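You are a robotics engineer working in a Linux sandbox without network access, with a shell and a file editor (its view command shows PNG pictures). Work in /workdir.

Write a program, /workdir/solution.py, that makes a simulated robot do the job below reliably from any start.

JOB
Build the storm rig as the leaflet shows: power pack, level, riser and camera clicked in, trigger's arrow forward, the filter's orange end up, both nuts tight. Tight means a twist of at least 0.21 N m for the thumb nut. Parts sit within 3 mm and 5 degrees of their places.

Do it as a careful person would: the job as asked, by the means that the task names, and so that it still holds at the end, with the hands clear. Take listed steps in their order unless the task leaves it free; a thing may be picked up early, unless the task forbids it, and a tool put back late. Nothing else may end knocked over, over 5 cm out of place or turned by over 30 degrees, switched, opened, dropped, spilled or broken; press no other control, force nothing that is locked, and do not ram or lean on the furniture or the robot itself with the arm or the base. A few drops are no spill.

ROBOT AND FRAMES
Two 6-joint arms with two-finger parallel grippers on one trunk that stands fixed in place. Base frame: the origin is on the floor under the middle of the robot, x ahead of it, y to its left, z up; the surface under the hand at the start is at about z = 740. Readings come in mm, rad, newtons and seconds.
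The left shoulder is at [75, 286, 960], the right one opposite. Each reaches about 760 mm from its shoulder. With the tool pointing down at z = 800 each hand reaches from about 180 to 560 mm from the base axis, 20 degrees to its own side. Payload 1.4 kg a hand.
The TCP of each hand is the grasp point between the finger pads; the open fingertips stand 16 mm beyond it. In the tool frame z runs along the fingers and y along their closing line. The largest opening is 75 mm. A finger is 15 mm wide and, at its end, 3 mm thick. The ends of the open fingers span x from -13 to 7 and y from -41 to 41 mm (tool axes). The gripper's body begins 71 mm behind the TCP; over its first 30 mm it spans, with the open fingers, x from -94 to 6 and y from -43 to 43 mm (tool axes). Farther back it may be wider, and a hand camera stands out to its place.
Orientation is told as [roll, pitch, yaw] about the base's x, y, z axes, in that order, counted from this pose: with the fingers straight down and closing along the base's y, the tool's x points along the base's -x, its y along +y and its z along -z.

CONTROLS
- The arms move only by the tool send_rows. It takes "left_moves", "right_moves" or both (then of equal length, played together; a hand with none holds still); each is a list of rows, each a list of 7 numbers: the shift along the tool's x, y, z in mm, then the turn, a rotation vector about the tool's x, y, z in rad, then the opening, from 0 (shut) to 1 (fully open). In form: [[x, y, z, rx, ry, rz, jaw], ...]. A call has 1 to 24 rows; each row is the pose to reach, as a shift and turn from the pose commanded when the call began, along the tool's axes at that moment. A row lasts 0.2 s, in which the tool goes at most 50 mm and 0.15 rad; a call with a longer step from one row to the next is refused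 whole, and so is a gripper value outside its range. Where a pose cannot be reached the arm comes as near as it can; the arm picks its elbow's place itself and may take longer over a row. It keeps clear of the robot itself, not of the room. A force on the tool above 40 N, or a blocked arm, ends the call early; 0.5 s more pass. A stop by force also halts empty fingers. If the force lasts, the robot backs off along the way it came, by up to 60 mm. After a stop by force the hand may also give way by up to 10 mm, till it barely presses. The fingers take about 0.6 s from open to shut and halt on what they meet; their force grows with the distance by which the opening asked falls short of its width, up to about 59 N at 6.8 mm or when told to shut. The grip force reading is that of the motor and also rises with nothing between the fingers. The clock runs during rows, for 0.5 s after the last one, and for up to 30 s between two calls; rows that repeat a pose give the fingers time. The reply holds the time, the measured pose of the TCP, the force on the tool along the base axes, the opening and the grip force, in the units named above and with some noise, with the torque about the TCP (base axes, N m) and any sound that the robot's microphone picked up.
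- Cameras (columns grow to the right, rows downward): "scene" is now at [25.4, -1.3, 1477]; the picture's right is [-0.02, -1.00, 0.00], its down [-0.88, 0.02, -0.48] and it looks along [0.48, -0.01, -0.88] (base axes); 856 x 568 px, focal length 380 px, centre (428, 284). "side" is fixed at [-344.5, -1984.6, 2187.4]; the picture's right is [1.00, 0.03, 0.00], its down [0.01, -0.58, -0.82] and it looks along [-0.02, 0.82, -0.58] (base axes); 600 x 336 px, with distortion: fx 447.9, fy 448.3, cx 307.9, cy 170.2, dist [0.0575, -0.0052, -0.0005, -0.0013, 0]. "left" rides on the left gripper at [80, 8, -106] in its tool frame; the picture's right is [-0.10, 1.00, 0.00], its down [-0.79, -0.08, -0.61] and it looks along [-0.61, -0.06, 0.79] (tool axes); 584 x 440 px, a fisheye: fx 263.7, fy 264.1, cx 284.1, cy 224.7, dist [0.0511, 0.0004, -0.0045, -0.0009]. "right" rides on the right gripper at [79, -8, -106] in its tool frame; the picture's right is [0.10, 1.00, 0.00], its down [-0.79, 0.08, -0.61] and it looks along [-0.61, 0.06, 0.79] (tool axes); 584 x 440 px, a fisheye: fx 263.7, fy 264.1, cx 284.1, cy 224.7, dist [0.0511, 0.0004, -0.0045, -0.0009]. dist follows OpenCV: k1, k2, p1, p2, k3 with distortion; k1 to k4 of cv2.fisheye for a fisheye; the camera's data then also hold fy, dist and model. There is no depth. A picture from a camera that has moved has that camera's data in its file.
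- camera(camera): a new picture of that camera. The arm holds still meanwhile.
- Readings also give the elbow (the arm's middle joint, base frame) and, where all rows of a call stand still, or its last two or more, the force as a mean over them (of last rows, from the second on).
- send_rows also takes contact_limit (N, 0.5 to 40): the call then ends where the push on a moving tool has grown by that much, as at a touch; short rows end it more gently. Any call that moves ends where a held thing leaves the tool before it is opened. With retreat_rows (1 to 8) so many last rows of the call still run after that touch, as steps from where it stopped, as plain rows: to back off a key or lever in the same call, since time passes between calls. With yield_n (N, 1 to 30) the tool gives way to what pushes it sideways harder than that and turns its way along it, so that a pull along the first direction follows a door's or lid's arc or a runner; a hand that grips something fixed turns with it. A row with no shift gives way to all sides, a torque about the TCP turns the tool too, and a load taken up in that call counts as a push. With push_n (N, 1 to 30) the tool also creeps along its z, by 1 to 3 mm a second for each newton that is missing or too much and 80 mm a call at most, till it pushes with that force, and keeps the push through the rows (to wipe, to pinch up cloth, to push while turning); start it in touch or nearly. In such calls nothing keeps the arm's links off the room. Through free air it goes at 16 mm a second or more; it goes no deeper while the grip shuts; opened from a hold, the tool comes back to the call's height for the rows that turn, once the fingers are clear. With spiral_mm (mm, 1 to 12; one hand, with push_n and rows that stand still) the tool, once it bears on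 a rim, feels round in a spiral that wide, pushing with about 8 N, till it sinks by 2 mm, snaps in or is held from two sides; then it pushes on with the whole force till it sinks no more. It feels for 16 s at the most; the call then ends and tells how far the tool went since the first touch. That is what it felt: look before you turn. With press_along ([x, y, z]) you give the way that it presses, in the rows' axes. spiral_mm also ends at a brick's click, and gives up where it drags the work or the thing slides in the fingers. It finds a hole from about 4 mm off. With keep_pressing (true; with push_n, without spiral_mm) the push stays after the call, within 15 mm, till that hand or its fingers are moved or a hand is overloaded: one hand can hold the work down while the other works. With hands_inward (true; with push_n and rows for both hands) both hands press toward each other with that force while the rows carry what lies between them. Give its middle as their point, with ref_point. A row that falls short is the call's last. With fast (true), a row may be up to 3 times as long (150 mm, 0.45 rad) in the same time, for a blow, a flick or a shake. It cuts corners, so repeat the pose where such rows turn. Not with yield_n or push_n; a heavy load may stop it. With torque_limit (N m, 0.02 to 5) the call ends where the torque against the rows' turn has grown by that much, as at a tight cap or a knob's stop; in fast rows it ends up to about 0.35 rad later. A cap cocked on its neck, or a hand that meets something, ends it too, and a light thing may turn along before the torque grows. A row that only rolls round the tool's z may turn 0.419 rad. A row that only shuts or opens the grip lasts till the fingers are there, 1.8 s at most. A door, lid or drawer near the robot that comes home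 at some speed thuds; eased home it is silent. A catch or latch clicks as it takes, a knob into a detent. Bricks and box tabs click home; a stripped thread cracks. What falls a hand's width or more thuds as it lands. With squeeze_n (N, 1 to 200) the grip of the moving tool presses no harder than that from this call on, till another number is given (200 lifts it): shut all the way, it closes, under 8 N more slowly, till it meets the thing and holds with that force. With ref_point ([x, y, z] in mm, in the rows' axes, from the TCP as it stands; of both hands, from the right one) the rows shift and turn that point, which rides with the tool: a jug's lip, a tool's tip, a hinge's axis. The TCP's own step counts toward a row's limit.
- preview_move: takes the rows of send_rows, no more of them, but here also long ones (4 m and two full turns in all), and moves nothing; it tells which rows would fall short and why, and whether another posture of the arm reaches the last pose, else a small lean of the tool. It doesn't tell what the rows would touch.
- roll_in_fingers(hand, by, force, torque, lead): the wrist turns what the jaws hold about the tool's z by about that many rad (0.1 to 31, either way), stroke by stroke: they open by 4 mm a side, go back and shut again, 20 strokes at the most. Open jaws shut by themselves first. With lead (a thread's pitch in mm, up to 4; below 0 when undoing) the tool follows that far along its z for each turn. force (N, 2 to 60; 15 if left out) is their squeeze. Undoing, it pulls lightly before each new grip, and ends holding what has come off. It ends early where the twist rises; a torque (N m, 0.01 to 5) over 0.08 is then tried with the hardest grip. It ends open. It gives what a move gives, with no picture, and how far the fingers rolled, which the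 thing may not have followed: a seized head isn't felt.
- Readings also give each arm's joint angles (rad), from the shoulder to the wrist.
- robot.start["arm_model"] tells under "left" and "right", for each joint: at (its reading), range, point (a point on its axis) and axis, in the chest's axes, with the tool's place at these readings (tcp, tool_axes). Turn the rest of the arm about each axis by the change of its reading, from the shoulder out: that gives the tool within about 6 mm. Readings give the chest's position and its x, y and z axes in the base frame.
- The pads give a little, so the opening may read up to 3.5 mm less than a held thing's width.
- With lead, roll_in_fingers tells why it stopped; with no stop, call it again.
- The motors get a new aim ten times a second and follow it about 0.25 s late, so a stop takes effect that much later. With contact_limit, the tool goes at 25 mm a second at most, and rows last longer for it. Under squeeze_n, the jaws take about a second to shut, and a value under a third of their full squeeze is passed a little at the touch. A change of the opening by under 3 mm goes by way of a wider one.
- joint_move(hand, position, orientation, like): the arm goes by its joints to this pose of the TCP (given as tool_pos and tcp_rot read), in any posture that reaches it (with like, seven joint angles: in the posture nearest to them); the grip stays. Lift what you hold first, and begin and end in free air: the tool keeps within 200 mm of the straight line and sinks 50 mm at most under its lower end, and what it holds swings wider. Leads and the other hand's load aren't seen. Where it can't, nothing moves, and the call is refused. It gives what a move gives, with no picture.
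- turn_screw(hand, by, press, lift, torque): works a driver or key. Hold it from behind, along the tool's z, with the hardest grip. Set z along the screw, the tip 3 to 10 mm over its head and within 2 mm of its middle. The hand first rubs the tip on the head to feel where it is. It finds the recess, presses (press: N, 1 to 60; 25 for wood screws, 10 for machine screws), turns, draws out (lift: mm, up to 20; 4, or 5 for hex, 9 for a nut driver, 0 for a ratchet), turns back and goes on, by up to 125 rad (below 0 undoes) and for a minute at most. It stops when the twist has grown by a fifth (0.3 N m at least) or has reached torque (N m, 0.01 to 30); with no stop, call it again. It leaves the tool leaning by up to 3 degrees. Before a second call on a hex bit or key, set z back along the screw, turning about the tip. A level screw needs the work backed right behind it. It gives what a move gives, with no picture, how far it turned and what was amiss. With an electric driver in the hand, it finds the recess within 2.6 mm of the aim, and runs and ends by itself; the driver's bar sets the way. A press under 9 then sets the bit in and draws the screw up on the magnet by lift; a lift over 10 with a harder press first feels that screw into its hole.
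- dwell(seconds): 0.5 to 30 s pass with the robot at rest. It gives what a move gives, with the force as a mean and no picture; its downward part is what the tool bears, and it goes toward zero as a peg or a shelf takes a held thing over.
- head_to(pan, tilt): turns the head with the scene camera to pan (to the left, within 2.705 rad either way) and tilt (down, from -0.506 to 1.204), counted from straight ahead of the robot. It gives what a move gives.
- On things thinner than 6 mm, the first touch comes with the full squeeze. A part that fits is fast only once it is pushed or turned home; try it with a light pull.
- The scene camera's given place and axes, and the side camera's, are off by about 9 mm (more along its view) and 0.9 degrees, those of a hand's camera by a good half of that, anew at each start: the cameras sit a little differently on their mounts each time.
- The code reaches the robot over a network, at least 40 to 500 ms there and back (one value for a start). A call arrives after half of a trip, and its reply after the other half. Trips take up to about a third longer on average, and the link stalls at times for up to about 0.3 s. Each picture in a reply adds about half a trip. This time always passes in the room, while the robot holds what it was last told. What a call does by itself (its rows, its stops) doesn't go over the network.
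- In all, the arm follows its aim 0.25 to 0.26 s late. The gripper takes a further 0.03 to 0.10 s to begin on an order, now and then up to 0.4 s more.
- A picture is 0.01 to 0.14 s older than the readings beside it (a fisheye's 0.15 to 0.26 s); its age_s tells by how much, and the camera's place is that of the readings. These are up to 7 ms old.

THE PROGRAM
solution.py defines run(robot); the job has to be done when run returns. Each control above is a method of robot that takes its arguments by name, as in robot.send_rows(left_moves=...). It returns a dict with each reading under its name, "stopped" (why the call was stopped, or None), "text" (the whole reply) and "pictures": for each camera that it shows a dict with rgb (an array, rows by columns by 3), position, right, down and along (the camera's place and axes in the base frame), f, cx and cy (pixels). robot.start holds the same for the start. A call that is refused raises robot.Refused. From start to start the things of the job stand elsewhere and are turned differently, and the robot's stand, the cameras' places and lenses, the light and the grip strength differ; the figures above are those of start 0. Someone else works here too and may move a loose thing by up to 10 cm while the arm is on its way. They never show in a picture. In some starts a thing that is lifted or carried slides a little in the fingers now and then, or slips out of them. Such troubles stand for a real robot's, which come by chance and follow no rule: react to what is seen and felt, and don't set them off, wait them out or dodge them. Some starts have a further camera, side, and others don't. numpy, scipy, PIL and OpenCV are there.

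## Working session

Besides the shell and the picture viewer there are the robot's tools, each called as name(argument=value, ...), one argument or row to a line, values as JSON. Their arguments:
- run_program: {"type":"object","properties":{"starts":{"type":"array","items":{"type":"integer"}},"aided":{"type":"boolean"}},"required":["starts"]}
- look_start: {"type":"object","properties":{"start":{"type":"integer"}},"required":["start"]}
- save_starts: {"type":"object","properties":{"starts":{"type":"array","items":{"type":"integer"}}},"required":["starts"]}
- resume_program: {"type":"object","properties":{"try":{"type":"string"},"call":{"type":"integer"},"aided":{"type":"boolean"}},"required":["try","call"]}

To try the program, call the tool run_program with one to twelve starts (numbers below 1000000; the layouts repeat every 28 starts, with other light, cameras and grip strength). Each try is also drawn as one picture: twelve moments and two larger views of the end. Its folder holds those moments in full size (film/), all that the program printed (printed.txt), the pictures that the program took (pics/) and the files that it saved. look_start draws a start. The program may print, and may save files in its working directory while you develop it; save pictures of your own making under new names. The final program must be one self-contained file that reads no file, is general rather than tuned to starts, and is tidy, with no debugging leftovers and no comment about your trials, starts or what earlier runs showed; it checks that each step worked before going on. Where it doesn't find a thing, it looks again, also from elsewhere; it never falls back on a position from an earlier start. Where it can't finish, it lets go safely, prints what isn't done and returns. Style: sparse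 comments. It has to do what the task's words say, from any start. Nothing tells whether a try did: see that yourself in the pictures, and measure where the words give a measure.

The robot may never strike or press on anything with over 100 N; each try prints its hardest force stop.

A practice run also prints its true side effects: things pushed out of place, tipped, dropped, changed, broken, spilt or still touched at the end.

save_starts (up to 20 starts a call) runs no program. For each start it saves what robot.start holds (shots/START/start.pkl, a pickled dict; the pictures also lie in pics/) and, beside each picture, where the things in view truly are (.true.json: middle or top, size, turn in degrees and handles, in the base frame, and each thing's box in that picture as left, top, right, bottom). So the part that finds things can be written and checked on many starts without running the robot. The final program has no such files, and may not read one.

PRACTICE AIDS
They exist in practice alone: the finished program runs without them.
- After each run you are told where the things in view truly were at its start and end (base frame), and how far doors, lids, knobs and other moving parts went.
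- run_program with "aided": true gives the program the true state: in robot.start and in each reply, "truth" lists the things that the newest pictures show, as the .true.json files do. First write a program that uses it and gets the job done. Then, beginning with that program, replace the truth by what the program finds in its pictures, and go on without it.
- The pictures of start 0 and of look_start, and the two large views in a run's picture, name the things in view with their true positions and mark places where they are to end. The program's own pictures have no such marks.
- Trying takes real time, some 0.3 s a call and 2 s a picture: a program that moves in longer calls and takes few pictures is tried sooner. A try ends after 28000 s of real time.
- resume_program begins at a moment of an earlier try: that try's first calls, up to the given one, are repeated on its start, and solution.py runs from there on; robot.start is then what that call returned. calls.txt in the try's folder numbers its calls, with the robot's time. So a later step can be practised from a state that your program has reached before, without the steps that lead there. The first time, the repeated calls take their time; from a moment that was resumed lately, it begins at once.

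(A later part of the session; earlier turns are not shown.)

```bash
cd /workdir && sed -n 271,520p src/g_plan.py; cat src/i_hands.py
```

```text
    layouts, sides = (padded(layout, 2), padded({**layout, **later}, 2)), (fitting(first), fitting(second))
    spots, room = free_spots(kind, rest, layouts[1], table, rng) if all(sides) else ((), ())
    if not len(spots):
        return None, None
    bounds = [reach_costs(kind, keys, spots, lift_offsets(kind) @ rest[:3, :3]) + [found[key] for key in keys]
              for found, keys in zip((first, second), sides)]
    extra = 2 * np.clip(1 - room / 60, 0, 1)
    bound = bounds[0].min(1) + bounds[1].min(1) + extra
    best = np.inf, None, None
    for i in np.argsort(bound)[:40]:
        if bound[i] >= best[0] - 0.5:
            break
        put, take = (best_way(found, {key: pick_costs(*key, kind, spots[i], things).min()
                                      for key in (keys[j] for j in np.argsort(b[i])[:4])})
                     for found, keys, b, things in zip((first, second), sides, bounds, layouts))
        if put.cost + take.cost + extra[i] < best[0]:
            best = put.cost + take.cost + extra[i], put._replace(cost=put.cost + take.cost), spots[i]
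    return best[1:]


def hand_gap(give, take):
    """How far two hands stay apart while one closes in on a part and the other then leaves it."""
    def between(staying, moving):
        near, far = Balls(hand_balls(staying.width)), hand_balls(open_for(moving))
        X = apply(inv(staying.T) @ backed(moving.T, np.array([0, 10, 25, BACK_OFF])), far[:, :3])
        return (near.distance(X.reshape(-1, 3)).reshape(4, -1) - far[:, 3]).min()
    return min(between(give, take), between(take, give))


def meeting(kind, first, second, layout, table, rng, count=1200):
    """How one of the `first` ways can pass a part to one of the `second` in the air; None if none can."""
    places = pose(rng.uniform((250, -200, TABLE + 50), (540, 200, TABLE + 300), (count, 3)))
    risk, layout = 0.4 * fall_risk(places[:, :3, 3], layout, table), padded(layout, 12)
    places = places @ twist(rng.normal(size=(count, 6)) * 0.3) @ spin(1, rng.uniform(-PI, PI, count))
    pairs = [(a, b) for a in first for b in second if a[0] is not b[0]]
    order = np.argsort([first[a] + second[b] for a, b in pairs] + rng.uniform(0, 5, len(pairs)))
    found, tried = [], 0
    for (giver, give), (taker, take) in (pairs[k] for k in np.repeat(order, min(3, len(kind.twins)))[:2500]):
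        hold = replace(take, T=rng.choice(kind.twins) @ take.T)
        apart = hand_gap(give, hold)
        if apart < HANDS_APART:
            continue
        # The hands come at the part each from its own side.
        facing = Rotation.align_vectors([(0, giver.side, 0)], [give.T[:3, 2] - hold.T[:3, 2]])[0].as_matrix()
        poses = places @ pose(R=facing) @ pose(-give.T[:3, 3])
        q, p = (arm.kin.joints(poses[:, None] @ backed(grip.T, np.array([0, 0.5, 1]) * BACK_OFF))
                for arm, grip in ((giver, give), (taker, hold)))
        room = np.minimum(joint_room(q), joint_room(p)).min(1)
        costs = (first[giver, give] + second[taker, take] + 20 / apart
                 + np.where(room > 0.12, risk + 3 * np.clip(1 - room / 0.4, 0, 1) ** 2, np.inf))
        load = apply(inv(give.T), kind.shape.skin)
        for i in np.argsort(costs)[:min(12, np.isfinite(costs).sum())]:
            rooms = (clearance(giver, q[i, :1], give.width, layout, load),
                     clearance(giver, q[i], open_for(give), {**layout, **body(taker, p[i, 0], take.width)}),
                     clearance(taker, p[i], open_for(take), {**layout, **body(giver, q[i, 0], give.width)}))
            if (np.hstack(rooms).min(1) > (HANDS_APART - 2, 20, 10)).all():
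                found.append(Meeting(costs[i], Way(costs[i], giver, give), Way(0, taker, take), hold.T, poses[i]))
                break
        tried += 1
        if len(found) >= 12 or tried >= 80:
            break
    return min(found, key=lambda plan: plan.cost, default=None)


def drag_plan(arms, kind, T, layout, rng, count=20000):
    """How shut fingertips can draw a flat part to where it can be picked up: the way, and the shift."""
    heading, lean, roll = rng.uniform((-PI, 0, -PI), (PI, 1.15, PI), (count, 3)).T
    tools = pose(kind.top) @ spin(2, heading) @ spin(1, lean) @ TOOL_DOWN @ spin(2, roll) @ pose(-FINGER[0, 0] * EZ)
    shifts = [length * np.array([np.cos(a), np.sin(a), 0]) for length in (50, 80, 120, 160) for a in np.arange(0, 6.2, 0.3)]
    hooks = sorted((cost + lean[i], k, i) for k, arm in enumerate(arms) for i, cost in zip(*roomy(arm, T @ tools, 0, layout)))
    for shift in shifts:
        path = pose(np.outer(np.linspace(0, 1, 9), shift)) @ T
        if (flat_distances(layout, apply(path[1:], footprint(kind.shape))).min() > 8
                and can_pick(arms, kind, path[-1], layout)):
            for cost, k, i in hooks[:30]:
                poses = np.concatenate([path @ tools[i], raised(path[[0, -1]], 25) @ tools[i]])
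                if len(roomy(arms[k], poses, 0, layout)[0]) == len(poses):
                    return Way(cost, arms[k], Grip(tools[i], 0, False, cost)), shift
    return None, None


def joint_line(arm, a, b, step=9.0):
    ends = arm.told(np.array([a, b]))
    length = norm(ends[0, :3, 3] - ends[1, :3, 3]) + 150 * norm(b - a)
    return np.linspace(a, b, int(length / step) + 2)


def waypoints(arm, ends, count, rng):
    """Joint readings through which a way between two ends may lead."""
    A, B = arm.kin.frames(ends)[3]
    lifted = [raised(backed(T, back), height)
              for T in (A, B) for back, height in ((0, 12), (0, 30), (0, 70), (0, 130), (50, 0), (90, 40))]
    mixed = ends[0] + rng.uniform(-0.15, 1.15, (count, 1)) * (ends[1] - ends[0])
    level = arm.kin.frames(mixed)[3]
    level[:, :2, 3] += rng.normal(size=(count, 2)) * 50
    level[:, 2, 3] = rng.uniform(min(A[2, 3], B[2, 3]), max(A[2, 3], B[2, 3]) + 40, count)
    mixed += rng.normal(size=(count, 6)) * 0.25 - rng.uniform(size=(count, 1)) * (0, 0.7, 0.3, -0.5, 0, 0)
    nodes = np.vstack([arm.kin.joints(np.vstack([lifted, level])), mixed])
    return nodes[joint_room(nodes) > 0.03]


def route(arm, goal, opening, layout, load, floor, risk, rng):
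    """Joint readings that lead the arm to `goal`, closely spaced, and the room at each; None if there is no way."""
    ends = np.array([arm.q, goal])
    tips = arm.kin.frames(ends)[3]

    def rooms(q):
        things, table, own = clearance(arm, q, opening, layout, load)
        return np.stack([things, table + TABLE - floor, own + CRUISE], 1)
    at_ends = rooms(ends)

    def fits(q):
        away = norm(arm.kin.frames(q)[3][:, None, :3, 3] - tips[:, :3, 3])
        needed = np.minimum(CRUISE, (at_ends - 1.5 + np.maximum(away - 10, 0)[..., None] * (0.25, 0.5, 0.25)).min(1))
        return (rooms(q) >= needed).all(1)

    for count in (50, 130, 300) if len(load) else (0, 40, 160)[:2 if floor > TABLE else 3]:
        nodes = waypoints(arm, ends, count, rng)
        nodes = np.vstack([ends, nodes[fits(nodes)] if len(nodes) else nodes])
        scaled, edges = nodes * (1, 1, 0.8, 0.5, 0.5, 0.4) + 1e-9 * rng.normal(size=nodes.shape), np.triu_indices(len(nodes), 1)
        lengths = norm(scaled[:, None] - scaled) + 0.05
        if len(load):
            X = apply(arm.kin.frames((nodes[:, None] + nodes) / 2)[3], load.mean(0))
            risks = risk(X)
            halves = norm(X - np.diagonal(X).T) * (risks + np.diagonal(risks)) / 600
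            lengths += halves + halves.T
        passed, lengths = set(), np.triu(lengths, 1)
        for _ in range(40 + count):
            before = dijkstra(lengths, False, 1, True)[1]
            if before[0] < 0:
                break
            chain = [0]
            while chain[-1] != 1:
                chain.append(before[chain[-1]])
            for a, b in {tuple(sorted(edge)) for edge in itertools.pairwise(chain)} - passed:
                blocked = np.flatnonzero(~fits(q := joint_line(arm, nodes[a], nodes[b])))
                if len(blocked):
                    spot = scaled[a] + (scaled[b] - scaled[a]) * blocked[len(blocked) // 2] / (len(q) - 1)
                    near = segment_distance(spot, scaled[edges[0]], scaled[edges[1]])[:, 0]
                    lengths[edges] *= 1 + np.clip(1 - near / 0.3, 0, 1)
                    lengths[a, b] = np.inf
                    break
                passed.add((a, b))
            else:
                path = np.vstack([joint_line(arm, nodes[a], nodes[b], 4.0)[1:] for a, b in itertools.pairwise(chain)])
                return path, (rooms(path)[:, :2] + (0, floor - TABLE)).min(1)
    return None


def steps_of(kind):
    return [step for step, (what, _, _) in enumerate(STEPS) if what is kind]


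def place_on_plate(step):
    _, under, at = STEPS[step]
    return pose(at) if under is None else place_on_plate(under) @ pose(at)


def lane(arm, T):
    """A layout that keeps the table free between an arm and a part."""
    line = np.array([60, -300 * arm.side, TABLE]) - T[:3, 3]
    return {Ghost(Shape([box(GREY, (-80, 300), 220, (0, 1))], 50), -1): (standing(*T[:2, 3], np.arctan2(line[1], line[0])), 0)}


def rig_before(step, plate):
    """The layout of the parts that sit on the plate when a step comes."""
    return {Ghost(STEPS[s][0].shape, s): (plate @ place_on_plate(s), 1.0) for s in range(step)}


def slide(A, B, steps):
    """Poses on the table that lead from A to B."""
    s = np.linspace(0, 1, steps)
    x, y, z = (A[:3, 3] + np.outer(s, B[:3, 3] - A[:3, 3])).T
    return standing(x, y, yaw_of(A) + s * wrap(yaw_of(B) - yaw_of(A)), z)


def plate_way(arms, plate, path, layout):
    def along(T):
        return {t: (T @ inv(plate.T) @ P if t.rides_on(plate) else P, doubt) for t, (P, doubt) in layout.items() if t is not plate}
    found = [Way(max(grip_costs(arm, grip, PLATE, T, along(T), np.array([0 * EZ, 8 * EZ]))[0] for T in path), arm, grip)
             for arm in arms for grip in usable_grips(PLATE)
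             if joint_room(arm.kin.joints(path @ grip.T)).min() > 0.1]
    return min((way for way in found if np.isfinite(way.cost)), key=lambda way: way.cost, default=None)


def wrist_play(arm, seats):
    """Over how many rad the hand can turn a nut at each of these seats, if it can bring one there."""
    tools = pose(seat_offsets(NUT)[[0, -1]])[:, None] @ NUT.twins @ usable_grips(NUT)[0].T
    free = (joint_room(arm.kin.joints(seats[:, None, None] @ tools)) > 0.08).sum(-1)
    return free[:, 0] * (free[:, 1] > 1) * NUT.period


def pairing_cost(picks, seats):
    """The least total cost of taking like parts to their seats. Each entry holds the costs (..., keys)."""
    return np.min([sum((a + b).min(-1) for a, b in zip(order, seats)) for order in itertools.permutations(picks)], 0)


def reach_bound(arms, poses, layout):
    """For each pose of the plate: what reach alone adds to the cost of the later steps."""
    cost = 0
    for kind in (HOLDER, TRIGGER, *FILTERS, POST, ROOF):
        keys = [(arm, grip) for arm in arms for grip in usable_grips(kind) if grip.fine]
        seats = [reach_costs(kind, keys, poses @ place_on_plate(step), seat_offsets(kind)) for step in steps_of(kind)]
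        picks = [np.minimum(reach_costs(kind, keys, part.T[None], lift_offsets(kind)), 50 if part.parent else 2.5)
                 for part in layout if part.kind is kind]
        cost = cost + pairing_cost(picks, seats)
    return cost


def racked_cost(arms, T, layout):
    """The cost of the parts that go from their stands to the plate at T, since they cannot be set down on the way."""
    cost, fixed = 0, {thing: place for thing, place in layout.items() if thing.parent or not thing.kind.grips}
    for kind in (*FILTERS, POST):
        keys = [(arm, grip) for arm in arms for grip in usable_grips(kind)]
        picks = [ways(pick_costs, arms, kind, part.T, without(fixed, part)) for part in layout if part.kind is kind]
        seats = [ways(seat_costs, arms, kind, T @ place_on_plate(step), rig_before(step, T)) for step in steps_of(kind)]
        cost += pairing_cost(*([np.array([found.get(key, 25) for key in keys]) for found in side] for side in (picks, seats)))
    return cost


def plate_plan(arms, plate, layout, table, shiftable):
    """Where the plate should lie for the hands to reach every seat, and which parts lie in its way."""
    here, yaws = plate.T, np.radians([-135, -120, -105, -90, -75, -60, -45])
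    x, y, yaw = grid(np.arange(max(table[0][0] + 95, 300), 470, 20), np.arange(-420, 161, 20), [*yaws, yaw_of(here)]).T
    poses = np.vstack([here[None], standing(x, y, yaw)])
    play = np.min([np.max([wrist_play(arm, poses @ place_on_plate(step)) for arm in arms], 0) for step in steps_of(NUT)], 0)
    poses, play = poses[play > 1.9], play[play > 1.9]
    paths = np.array([slide(here, T, 9) for T in poses])
    moved = norm((poses - here).reshape(-1, 16)) > 0
    cost = (moved + norm(poses[:, :3, 3] - here[:3, 3]) / 250 + np.abs(wrap(yaw_of(poses) - yaw_of(here)))
            + np.minimum(4, 3 * wrap(yaw_of(poses) + PI / 2) ** 2) + 2 * np.clip(3.4 - play, 0, None))
    corners = apply(poses, grid([-125, 125], [-85, 85], [0]))[..., :2]
    cost[moved & (np.minimum(corners - np.maximum(table[0], (195, -1000)), table[1] - corners).min((1, 2)) < 0)] = np.inf
    in_way = {}
    for thing, (T, doubt) in without(layout, plate).items():
        local = apply(inv(paths[:, 1:]), apply(T, footprint(thing.shape)))
        in_way[thing] = moved & ((np.abs(local[..., :2]) - (125, 85)).max(-1).min((1, 2)) < 10 + doubt)
        cost[in_way[thing]] += 1.3 + (thing.shape.reach / 60) ** 2 if thing in shiftable else np.inf
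    index = np.flatnonzero(np.isfinite(cost))
    cost[index] += reach_bound(arms, poses[index], layout)
    found = []
    for i in sorted(index, key=cost.__getitem__)[:150]:
        blockers = [thing for thing in in_way if in_way[thing][i]]
        if not moved[i] or plate_way(arms, plate, paths[i], without(layout, *blockers)):
            found.append((cost[i] + 0.7 * racked_cost(arms, poses[i], layout), poses[i], blockers))
        if len(found) >= 30 or len(found) >= 8 and min(f[0] for f in found) < cost[i] + 12:
            break
    return min(found, key=lambda f: f[0], default=(0, here, []))[1:]
# ---------------------------------------------------------------- moving

PARKED = np.array([-1.5, -0.1, 1.8, 1.3, 1.57, 0])
ROW_MM, ROW_RAD, ROWS = 44.0, 0.13, 24


def paced(start, poses, limits):
    """Picks rows from closely spaced poses, so that the hand starts and stops gently and keeps to the limits."""
    shift, turn = gap(np.vstack([start[None], poses[:-1]]), poses)
    steps = np.maximum(shift, turn * ROW_MM / ROW_RAD)
    gone = np.cumsum(steps)
    limits = np.minimum(limits, np.sqrt(36 + 18 * np.minimum(gone, gone[-1] - gone)))
    rows, spent = [], 0.0
    for i, cost in enumerate(steps / limits):
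        if spent + cost > 1 and i:
            rows.append(poses[i - 1])
            spent = 0.0
        spent += cost
    return np.array(rows + [poses[-1]])


class Hands(Eyes):
    def other(self, arm):
        return self.arms[arm is self.arms[0]]

    def layout(self, base=None):
        """The things that no hand holds, with their doubt against `base` or the plate."""
        free = [t for t in self.present() if not any(t.rides_on(arm) for arm in self.arms)]
        return {t: (t.T, min(t.doubt(base or self.plate), 20)) for t in free}

    def obstacles(self, arm, base=None):
        other = self.other(arm)
        return {**self.layout(base), **body(other, other.q, other.opening), **({other.held: (other.held.T, 3)} if other.held else {})}

    def command(self, name, **arguments):
        try:
            return self.take(getattr(self.robot, name)(**arguments))
        except self.robot.Refused as refusal:
            raise Setback(f'a move was refused: {refusal}')

    def play(self, arm, rows, **options):
        """Sends rows: poses in the tool's axes."""
        arm.aim = arm.aim @ rows[-1]
        rows = [[*row.tolist(), float(arm.jaw / FULL_OPENING)] for row in untwist(np.asarray(rows))]
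        reply = self.command('send_rows', **{arm.name + '_moves': rows}, **options)
        if arm.held and not arm.holds():
            part, arm.held, arm.jaw = arm.held, None, FULL_OPENING
            part.lose(fallen=True)
            part.not_at.clear()
            arm.bear(0)
            raise Setback(f'the {part.kind.name} slipped out of the fingers')
        return reply

    def follow(self, arm, q, limits=ROW_MM, **options):
        """Runs along closely spaced joint readings. Gives the reply of a call that was stopped, else None."""
        poses = paced(arm.told(arm.q), arm.told(q), limits)
        poses = np.vstack([poses, poses[[-1, -1]]])
        for part in np.array_split(poses, -(-len(poses) // ROWS)):
            reply = self.play(arm, inv(arm.told(arm.q)) @ part, **options)
            if reply['stopped']:
                return reply
            shift, turn = gap(arm.told(arm.q), part[-1])
            if shift > 25 or turn > 0.15:
                raise Setback(f'the {arm.name} arm fell short of its way')
        return None

    def straight(self, arm, T, speed=ROW_MM, **options):
        shift, turn = gap(arm.T, T)
        q = arm.kin.joints(line(arm.T, T, int(max(shift, 300 * turn)) + 1))
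        if joint_room(q[-1]) < -0.01:
            raise Setback(f'the {arm.name} arm cannot reach there')
        return self.follow(arm, q, speed, **options)

    def reach(self, arm, T, within=0.6, speed=ROW_MM, **options):
        """Goes straight to T and takes up what the soft joints leave."""
        for _ in range(3):
            shift, turn = gap(arm.T, T)
            if max(shift, 120 * turn) < within:
                break
            if self.straight(arm, T, speed, **options) and gap(arm.T, T)[0] > 3:
                raise Setback(f'the {arm.name} hand met something on its way')

    def travel(self, arm, q):
        """Goes to joint readings: an empty hand high over anything that may have been moved, a load low."""
        if joint_room(q) < -0.03:
            raise NoWay(f'the {arm.name} arm cannot reach there')
        things = self.layout()
        load = apply(inv(arm.T) @ arm.held.T, arm.held.shape.skin) if arm.held else ()
        for floor in [TABLE + 6] if arm.held else [TABLE + 95, TABLE]:
            found = route(arm, q, max(arm.opening, arm.jaw), self.obstacles(arm), load, floor,
                          lambda X: fall_risk(X, things, self.table), self.rng)
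            if found:
                if self.follow(arm, found[0], np.clip(1.1 * found[1], 10, ROW_MM)):
                    raise Setback(f'the {arm.name} arm was stopped on its way')
                return
        raise NoWay(f'there is no free way for the {arm.name} arm')

    def park(self, arm):
        if np.abs(arm.q - PARKED).max() > 0.1:
            self.travel(arm, PARKED)

    def go(self, arm, T):
        if not self.other(arm).held:
            self.park(self.other(arm))
        self.travel(arm, arm.kin.joints(T))

    def set_jaw(self, arm, opening, **options):
        arm.jaw = opening
        return self.play(arm, [np.eye(4)], **options)

    def swing_clear(self):
        """Lifts both hands over anything that may stand on the table and swings them aside."""
        for arm in self.arms:
            high = np.clip(arm.q - (0, 0.22, 0, 0, 0, 0), *(LIMITS + (0.05, -0.05)).T)
            q = np.vstack([joint_line(arm, arm.q, high, 4.0)[1:], joint_line(arm, high, PARKED, 4.0)[1:]])
            if self.follow(arm, q):
                raise Setback(f'the {arm.name} arm met something on its way')

    def viewpoints(self, arm, point, near, far, layout, count=160):
        """Joint readings at which the hand's camera has a free view of a point."""
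        heading = np.arctan2(point[1] + 300 * arm.side, point[0] - 60)
        yaw, tilt, across, up, distance = self.rng.uniform([-1.1, -0.15, -0.4, 0.15, near],
                                                           [1.1, 0.75, 0.4, 0.5, far], (count, 5)).T
        cameras = spin(2, heading + yaw) @ spin(1, -tilt) @ TOOL_DOWN @ arm.camera.local
        rays = (cameras[:, :3, :3] @ unit(np.c_[across, -up, np.ones(count)])[..., None])[..., 0]
        cameras[:, :3, 3] = point - distance[:, None] * rays
        q = arm.kin.joints(cameras @ inv(arm.camera.local))
        sight = point + np.linspace(0.12, 0.8, 30)[:, None] * (cameras[:, None, :3, 3] - point)
        screens = {thing: (T, 0) for thing, (T, _) in layout.items() if thing is not self.other(arm).held}
        hidden = (distances(screens | {Ghost(SHELF, 0): (np.eye(4), 12)}, sight, 0) < 5).any(1)
        things, table, own = clearance(arm, q, FULL_OPENING, layout)
        free = (joint_room(q) > 0.15) & (things > 22) & (table > 45) & (own > 10)
        return q[free & ~hidden] if (free & ~hidden).any() else q[free]
```

```bash
cd /workdir && cat src/h_eyes.py
```

```text
# ---------------------------------------------------------------- seeing

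Fit = namedtuple('Fit', 'M prior spread info merit')
# What gives a thing away: a colour, the heights at which it shows, and the width of that patch.
CUES = {PLATE: (YELLOW, [9], 200), ROOF: (SLATE, [3], 190), LEAFLET: (PAPER, [90, 130, 170], 250),
        RISER: (BLUE, [35], 50), NUT: (RED, [10], 28), LEVEL: (LIME, [18], 18), TRIGGER: (ORANGE, [20], 36),
        FILTER_STAND: (AMBER, [85, 95], 40), CAMERA: (BLACK, [35], 100), POST_STAND: (STEEL, [40, 70, 100, 130], 14),
        PACK: (BLACK, [22], 50), WEIGHT: (GREY, [10], 48), HOLDER: (GREY, [10, 25, 45, 65], 50)}
KIT = [*CUES, WEIGHT, NUT]
IN_STANDS = {FILTER_STAND: [(DARK_FILTER, pose((0, -20.5, 5)) @ spin(0, 0.03)), (TALL_FILTER, pose((0, 20.5, 5)) @ spin(0, 0.03))],
             POST_STAND: [(POST, pose((-35, 0, 5))), (POST, pose((35, 0, 5)))]}
MERITS = (0.62, 0.48)
UPRIGHT = np.array([0.15, 0.002, 0.002])
ADRIFT = np.array([4, 4, 4, 0.1, 0.1, 0.1])
BETWEEN_VIEWS = np.diag(np.square([1.2, 1.2, 1.2, 0.01, 0.01, 0.01]))


def on_table(shift, turn):
    return np.r_[shift, shift, UPRIGHT, turn]


def levelled(T, z=TABLE):
    return standing(T[0, 3], T[1, 3], yaw_of(T), z)


class Eyes:
    """Keeps track of the arms and of the things on the table."""

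    def __init__(self, robot):
        self.robot, self.belief, self.rng = robot, Belief(), np.random.default_rng(0)
        self.arms = [Arm(self.belief, name) for name in ('left', 'right')]
        self.neck = Frame(self.belief, np.eye(4), np.zeros(6))
        self.head = Frame(self.belief, np.eye(4), [6, 6, 9, 0.012, 0.012, 0.012], self.neck)
        self.sounds, self.whites, self.table = [], {}, np.array([[200.0, -600], [750, 350]])
        self.take(robot.start)
        for arm in self.arms:
            arm.mount = inv(arm.told(arm.q)) @ told_pose(robot.start['pictures'][arm.name])
            arm.camera = Frame(self.belief, arm.mount, [4, 4, 7, 0.007, 0.007, 0.007], arm)
        self.things = [Thing(self.belief, kind) for kind in sorted(KIT, key=KIT.index)]
        self.plate = self.things[0]
        for stand in self.things[:]:
            for kind, local in IN_STANDS.get(stand.kind, ()):
                self.things.append(Thing(self.belief, kind))
                self.things[-1].reset(stand, local, [1.2, 0.8, 0.4, 0.02, 0.006, 0.015])
                self.things[-1].known, self.things[-1].rack = True, (stand, local)

    def take(self, reply):
        for arm in self.arms:
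            turn = Rotation.from_euler('xyz', reply[arm.name + '_tcp_rot']).as_matrix()
            arm.read(pose(reply[arm.name + '_tool_pos'], turn) @ TOOL_DOWN)
            arm.opening = reply[arm.name + '_grip_width']
        return self.listen(reply)

    def listen(self, reply):
        self.sounds += re.findall(r'\w+', str(reply.get('heard', '')))
        return reply

    def clicked(self):
        return [sound for sound in self.sounds if sound in ('snap', 'pop')][-1:] == ['snap']

    def present(self):
        return [t for t in self.things if all(u.known for u in self.things if t.rides_on(u))]

    def riders(self, thing):
        return [t for t in self.things if t.rides_on(thing) and t.known or t is thing]

    # -- pictures

    def picture(self, arm=None):
        name = arm.name if arm else 'scene'
        return self.view(self.listen(self.robot.camera(camera=name))['pictures'][name], arm)

    def view(self, picture, arm=None):
        if not arm:
            self.neck.local = told_pose(picture)
        view = View(picture, arm.camera if arm else self.head)
        for other in self.arms:
            links = UPPER_BALLS, FOREARM_BALLS, WRIST_BALLS, hand_balls(other.opening)
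            for T, balls in zip(other.kin.frames(other.q), links[:0 if other is arm else 2 if other.held else 4]):
                view.block(apply(T, balls[:, :3]), balls[:, 3] + 3)
        spots = grid(*(np.linspace(40, n - 40, 34) for n in view.size))
        ground = self.ground(view, spots)
        bare = view.shows(spots) & (ground > self.table[0]).all(1) & (ground < self.table[1]).all(1)
        bare &= first_hits(self.scene(view), view.rays(spots))[1] < 0
        self.whites[arm] = view.balance(spots[bare], self.whites.get(arm, 150.0))
        return view

    @staticmethod
    def ground(view, uv):
        eye, rays = view.camera.T[:3, 3], view.rays(uv) @ view.camera.T[:3, :3].T
        return eye[:2] + rays[:, :2] * (TABLE - eye[2]) / np.minimum(rays[:, 2:], -0.01)

    def scene(self, view, apart=()):
        to_camera = inv(view.camera.T)
        scene = [(t.shape, to_camera @ t.T) for t in self.present() if t not in apart] + [(SHELF, to_camera @ pose((7, 0, 0)))]
        for arm in self.arms:
            if arm.held or arm.camera is view.camera:
                hand = fingers(FINGER_ROOTS, arm.opening) + ([] if arm in apart else fingers(FINGER_TIPS, arm.opening))
                scene += [(shape, to_camera @ arm.T @ L) for shape, L in hand + [(GRIPPER_BODY, np.eye(4))]]
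        return scene

    def match(self, view, thing):
        riders = self.riders(thing)
        return Match(view, [(t.shape, inv(thing.T) @ t.T) for t in riders], self.scene(view, riders),
                     PALE if thing.fallen else FAINT)

    # -- following what is known

    def fit(self, match, M, spread, turns=None):
        """The best fit near M. `turns` are tried about the subject's z on top of its doubt."""
        size, J = match.size(M), match.pixel_rates(M)[1]
        loose = np.sqrt(np.diag(J @ spread @ J.T).max() + size ** 2 * np.diag(spread)[3:].max())
        starts = [(M, M)]
        if turns is not None or loose > 2:
            pace = np.clip(3.5 / size, 0.06, 0.2)
            count = int(min(2.5 * np.sqrt(spread[5, 5]), 0.5) / pace)
            found = sorted(match.search(M, spread, np.arange(-count, count + 1) * pace if turns is None else turns),
                           key=lambda item: -item[0])
            starts = []
            for score, N in found:
                if score > 0.7 * found[0][0] and all(gap(N, other)[1] > 0.5 for other, _ in starts):
                    starts.append((N, M if turns is None else pose(M[:3, 3], N[:3, :3])))
        fits = []
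        for N, prior in starts[:4]:
            reach = np.clip(min(2.5 * loose, size / 6), 3, 9)
            N, share, info = match.refine(N, prior, spread, np.geomspace(reach, 2, 3 + (reach > 5)))
            fits.append(Fit(N, prior, spread, info, share * np.sqrt(match.colours(N)[1])))
        return max(fits, key=lambda fit: fit.merit, default=Fit(M, M, spread, np.zeros((6, 6)), 0.0))

    def accept(self, view, frame, fit):
        after = np.linalg.inv(np.linalg.inv(fit.spread) + fit.info)
        self.belief.correct(self.belief.relation(frame, view.camera), fit.spread, untwist(inv(fit.prior) @ fit.M), after)

    def expected(self, view, frame):
        M = inv(view.camera.T) @ frame.T
        blur = norm(M[:3, 3]) / view.f[0]
        noise = np.r_[np.full(3, 0.1 + 0.25 * blur), np.full(3, 0.002 + 0.002 * blur)]
        return M, self.belief.spread(frame, view.camera) + np.diag(noise ** 2)

    def see_fingers(self, view, arm):
        match = Match(view, fingers(FINGER_TIPS, arm.opening), self.scene(view, [arm]))
        M, spread = self.expected(view, arm)
        fit = self.fit(match, M, spread)
        if fit.merit > 0.5:
            self.accept(view, arm, fit)

    def track(self, view, thing, learn=True, least=0.45):
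        """True if the thing shows where it is expected, False if it should but doesn't, None if it is out of sight."""
        match, (M, spread) = self.match(view, thing), self.expected(view, thing)
        in_sight = match.colours(M)[0]
        if in_sight < 0.15:
            return None
        fit = self.fit(match, M, spread)
        shift = untwist(inv(M) @ fit.M)
        surprise = shift @ np.linalg.solve(spread, shift)
        if fit.merit > least and surprise < (40 if fit.merit < 0.7 else 80):
            if learn:
                self.accept(view, thing, fit)
            return True
        return False if in_sight > (0.6 if fit.merit > 0.15 else 0.25) else None

    def middle(self, thing):
        return apply(thing.T, thing.shape.middle)

    def loose(self):
        return [t for t in self.things if t.known and t.parent is None]

    def look(self, arm, *subjects):
        """Follows what a hand's camera shows, the subjects each by itself. Gives the view and what was seen."""
        view, seen = self.picture(arm), {}
        away = {t: norm(self.middle(t) - view.camera.T[:3, 3]) for t in self.loose() if t.kind is not LEAFLET}
        if not arm.held:
            self.see_fingers(view, arm)
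        near = sorted((t for t in away if away[t] < 330 + 2 * t.shape.reach), key=lambda t: away[t] / t.shape.reach)
        racked = [t for t in self.things if t.parent in near and t.parent.kind in IN_STANDS]
        for thing in dict.fromkeys([*near, *racked, *subjects]):
            seen[thing] = self.track(view, thing)
        for thing in near:
            in_sight = self.match(view, thing).colours(inv(view.camera.T) @ thing.T)[0]
            missed = seen[thing] is False and any(seen.values())
            if not thing.fallen and (missed or not thing.examined and in_sight > 0.7 and away[thing] < 340):
                seen[thing] = self.examine(view, thing, seen[thing])
            if seen[thing]:
                thing.misses = 0
        return view, seen

    def examine(self, view, thing, seen):
        """Makes sure which way round a thing stands, and looks for it near by if it has been moved."""
        if thing.examined and not thing.kind.grips:
            return None
        match, spot = self.match(view, thing), self.middle(thing)[:2]
        merit = self.fit(match, *self.expected(view, thing)).merit if seen else 0.0
        if not (seen and thing.kind.round):
            seen = self.find(view, thing, max(merit + 0.04, 0.55), [spot], 4) or seen
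        if not seen:
            spots = [other for other in self.likely_spots(view, thing, 8) if norm(other - spot) < 160]
            seen = any(self.find(view, thing, least, spots) for least in MERITS)
        if not seen and norm(self.middle(thing) - view.camera.T[:3, 3]) < 340:
            thing.misses += 1
            if not thing.examined or thing.misses > 1 and thing is not self.plate:
                thing.not_at.append(spot)
                thing.lose()
        thing.examined |= seen
        return seen

    # -- finding things

    def unexplained(self, view, apart=()):
        """A mask of the pixels that show the table's top or something on it that is not accounted for."""
        uv = grid(*(np.arange(1.5, n, 4) for n in view.size))
        rays = view.rays(uv)
        free = (first_hits(self.scene(view, apart), rays, -0.5)[1] < 0) & view.shows(uv)
        return cv2.resize(np.float32(free.reshape(len(np.unique(uv[:, 0])), -1).T), tuple(view.size)) > 0.9

    def likely_spots(self, view, thing, count):
        """Places on the table where the thing's telling colour shows and nothing known accounts for it."""
        colour, heights, width = CUES[thing.kind]
        xs, ys = (np.arange(a, b, 5.0) for a, b in zip(*self.table + ((-15,), (15,))))
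        uv = view.pixel(grid(heights, xs, ys)[:, [1, 2, 0]] + TABLE * EZ)
        tones = view.sample(uv, view.tones)
        sign = np.max([likeness(tones, tone(np.multiply(colour[:3], shade))) for shade in (1, colour[3])], 0)
        sign *= np.clip(norm(tones - tone(np.ones(3))) / 0.15 - 0.5, 0, 1)
        free = view.sample(uv, np.float32(self.unexplained(view, self.riders(thing))))
        if np.ptp(colour[:3]) < 0.05:
            ground = self.ground(view, uv)
            free *= ((ground > self.table[0] + 10) & (ground < self.table[1] - 10)).all(1)
        sign, free = (cv2.GaussianBlur(v.reshape(len(heights), len(xs), -1).mean(0), (0, 0), width / 16)
                      for v in (sign * free, free))
        sign /= 0.2 + 0.8 * free
        if view.camera is not self.head:
            sign *= np.hypot(xs[:, None] - view.camera.T[0, 3], ys - view.camera.T[1, 3]) < 420
        spots = []
        while len(spots) < count and sign.max() > 0.08:
            i, j = np.unravel_index(sign.argmax(), sign.shape)
            spots.append((xs[i], ys[j]))
            cv2.circle(sign, (int(j), int(i)), int(5 + width / 10), 0, -1)
        return spots

    def scan(self, view, match, T, doubt, alike):
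        """The best fit about the pose T, turned any way unless it looks alike from all sides."""
        M, seen = inv(view.camera.T) @ T, adjoint(inv(T)) @ view.camera.jacobian()
        count = 1 if alike else int(2 * PI / np.clip(6 / match.size(M), 0.13, 0.26)) + 1
        spread = seen @ self.belief.P @ seen.T + np.diag(np.square(doubt))
        return self.weighed(match, self.fit(match, M, spread, np.arange(count) * 2 * PI / count))

    @staticmethod
    def weighed(match, fit):
        in_sight = match.colours(fit.M)[0]
        return fit._replace(merit=fit.merit * (0.7 + 0.3 * in_sight) * (in_sight > 0.35))

    def overlaps(self, thing, T):
        others = {other: (other.T, 0) for other in self.present() if not other.rides_on(thing)}
        return np.mean(distances(others, apply(T, thing.shape.skin), 0) < -2.5) > 0.15

    def ruled_out(self, thing, T, merit):
        return merit < 0.7 and any(norm(apply(T, thing.shape.middle)[:2] - wrong) < 20 for wrong in thing.not_at)

    def find(self, view, thing, merit, spots=None, shift=None):
        """Looks for a thing that stands upright on the table."""
        match, shift, best = self.match(view, thing), shift or 4 + thing.shape.reach / 7, None
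        for spot in self.likely_spots(view, thing, 5) if spots is None else spots:
            fit = self.scan(view, match, standing(*spot, 0) @ pose(-match.middle * (1, 1, 0)),
                            [shift, shift, 0.6, 0.006, 0.006, 0.15], thing.kind.round)
            if fit.merit > merit and not self.ruled_out(thing, view.camera.T @ fit.M, fit.merit):
                best, merit = fit, fit.merit
            if merit > 0.8:
                break
        if best is None:
            return False
        thing.reset(None, levelled(view.camera.T @ best.M), on_table(40, 0.3))
        thing.known, thing.misses = True, 0
        M, spread = self.expected(view, thing)
        N, _, info = self.match(view, thing).refine(best.M, M, spread, (2,))
        self.accept(view, thing, Fit(N, M, spread, info, merit))
        return True

    def outline_table(self, view):
        """Finds the rectangle that takes in the most of the table's colour and the least of any other."""
        xs, ys = np.arange(120, 1050, 8.0), np.arange(-1000, 800, 8.0)
        uv = view.pixel(grid(xs, ys, [TABLE]))
        off = np.abs(view.sample(uv, cv2.blur(view.tones, (3, 3))) - tone(np.ones(3)))
        gain = ((off < (0.6, 0.2, 0.2)).all(1) - 0.5) * view.sample(uv, np.float32(self.unexplained(view)))
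        gain, spans = gain.reshape(len(xs), -1), [slice(None), slice(None)]
        for axis in (1, 0, 1, 0):
            total = np.cumsum(gain[spans[0]].sum(0) + 0.1 if axis else gain[:, spans[1]].sum(1) + 0.1)
            last = (total - np.minimum.accumulate(total)).argmax()
            spans[axis] = slice(total[:last + 1].argmin(), last + 1)
        if len(xs[spans[0]]) > 30 and len(ys[spans[1]]) > 60:
            self.table = np.array([xs[spans[0]][[0, -1]], ys[spans[1]][[0, -1]]]).T

    def find_missing(self, view, merits=MERITS):
        for merit in merits:
            for thing in self.things:
                if not (thing.known or thing.fallen) and self.find(view, thing, merit):
                    thing.examined = False
                    if thing.kind is LEAFLET and view.camera is self.head:
                        self.outline_table(view)

    def survey(self):
        """Checks every thing with the head camera and looks for those that are missing."""
        view = self.picture()
        if not self.plate.known:
            self.outline_table(view)
        for thing in self.loose():
            if thing.fallen or thing.examined and not thing.kind.grips:
                continue
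            if self.track(view, thing, learn=False) is False and self.find(view, thing, MERITS[0]):
                thing.examined = False
        self.find_missing(view)
        return view

    # -- finding what has fallen

    def odd_spots(self, view, thing, count):
        """Points on the table or on things, where the picture shows the thing's colours instead of theirs."""
        xs, ys = (np.arange(1.0, n, 3) for n in view.size)
        uv, eye, scene = grid(xs, ys), view.camera.T[:3, 3], self.scene(view, [thing])
        depth, owner, colours, _ = first_hits(scene, view.rays(uv), up=view.camera.T[2, :3])
        rays = view.rays(uv) @ view.camera.T[:3, :3].T
        depth = np.minimum(depth, (TABLE - eye[2]) / np.minimum(rays[:, 2], -0.01))
        X, tones = eye + depth[:, None] * rays, view.sample(uv, view.tones).reshape(len(xs), -1, 3)
        due = tone(np.where(owner[:, None] < 0, 1.0, colours)).reshape(tones.shape)
        off = np.array([tones - np.roll(due, shift, (0, 1)) for shift in grid([-1, 0, 1], [-1, 0, 1])])
        off[..., 0] -= np.clip(off[..., 0], -0.7, 0)
        own = np.max([likeness(tones, tone(shade * colour[:3])) for colour in np.unique(thing.shape.colours, axis=0)
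                      for shade in (1, colour[3])], 0)

        def amid(mask):
            return cv2.erode(np.uint8(mask.reshape(own.shape)), np.ones((3, 3)))
        fair = view.shows(uv) & ((X[:, :2] > self.table[0]) & (X[:, :2] < self.table[1])).all(1)
        fair &= owner < [shape for shape, _ in scene].index(SHELF)
        busy = norm(view.sample(uv, cv2.morphologyEx(view.tones, cv2.MORPH_GRADIENT, np.ones((3, 3))))).reshape(own.shape)
        odd = np.maximum(norm(off).min(0), 1.4 * (busy - np.median(busy)) * amid(fair & (owner < 0)))
        sign = own * np.clip(odd / 0.4 - 0.5, 0, 1) * amid(fair)
        away = norm(X[:, :2] - self.middle(thing)[:2])
        blur = np.median(thing.shape.hi - thing.shape.lo) * view.f[0] / np.median(depth[np.argsort(away)[:50]]) / 9 + 0.5
        sign = cv2.GaussianBlur(sign, (0, 0), blur).ravel() / (1 + away / 200)
        spots = []
        while len(spots) < count and sign.max() > 0.06:
            i = sign.argmax()
            spots.append(X[i] + rays[i] / min(rays[i, 2], -0.4) * np.min(thing.shape.hi - thing.shape.lo) / 2 * (1, 1, 0))
            sign[norm(uv - uv[i]) < 8 * blur] = 0
        return spots

    def lying_poses(self, view, thing, spots):
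        """The ways in which a fallen thing may lie at these spots or at its haunts: (merit, pose, rest), best first."""
        others, shift, found = self.scene(view, [thing]), 3 + thing.shape.reach / 6, []
        for spot, rest in itertools.product(spots, thing.kind.rests):
            fit = self.scan(view, Match(view, [(thing.shape, rest)], others, PALE), pose(spot),
                            [shift, shift, 3, 0.04, 0.04, 0.15], thing.kind.round and abs(rest[2, 2]) > 0.99)
            found.append((fit.merit, view.camera.T @ fit.M @ rest, rest))
        for T in thing.haunts:
            match = self.match(view, thing)
            fit = self.weighed(match, self.fit(match, inv(view.camera.T) @ T, np.diag(ADRIFT ** 2)))
            found.append((fit.merit, view.camera.T @ fit.M, None))
        found = [(merit, T, rest) for merit, T, rest in found
                 if not (self.ruled_out(thing, T, merit) or self.overlaps(thing, T))]
        return sorted(found, key=lambda item: -item[0])

    def agree(self, sights, T, root):
        """Fits one pose to several pictures, each given as a match and the inverse of its camera's pose."""
        spread = root @ root.T
        for match, C in sights:
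            fit = self.fit(match, C @ T, spread + BETWEEN_VIEWS)
            if fit.merit > 0.35:
                T, spread = inv(C) @ fit.M, np.linalg.inv(np.linalg.inv(fit.spread) + fit.info)
        fits = [self.fit(match, C @ T, BETWEEN_VIEWS) for match, C in sights]
        weights = [match.colours(fit.M)[0] + 0.05 for (match, _), fit in zip(sights, fits)]
        return np.average([fit.merit for fit in fits], weights=weights) * min(1, 0.6 + 0.3 * sum(weights)), T

    def decide(self, thing, sights, guesses):
        """Takes the guess at a fallen thing's pose that suits all the pictures best. False if none does."""
        options = []
        for _, T, rest in guesses:
            merit, T = self.agree(sights, T, np.diag(ADRIFT))
            options.append((merit - 0.05, T, np.diag(ADRIFT / 2), False))
            if rest is not None:
                z = min((TABLE, self.plate.T[2, 3] + 9), key=lambda z: abs((T @ inv(rest))[2, 3] - z))
                root = adjoint(inv(rest)) * on_table(3, 0.08)
                merit, T = self.agree(sights, levelled(T @ inv(rest), z) @ rest, root)
                options.append((merit, levelled(T @ inv(rest), z) @ rest, root, z == TABLE and rest[2, 2] > 0.99))
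        merit, T, root, upright = max(options, key=lambda option: option[0], default=(0, None, None, None))
        self.note('decide', thing.kind.name, [(round(o[0], 2), round(np.degrees(lean_of(o[1])))) for o in options])
        if merit > 0.42:
            thing.reset(None, T, root)
            thing.known, thing.examined, thing.fallen = True, True, not upright
        return thing.known
```

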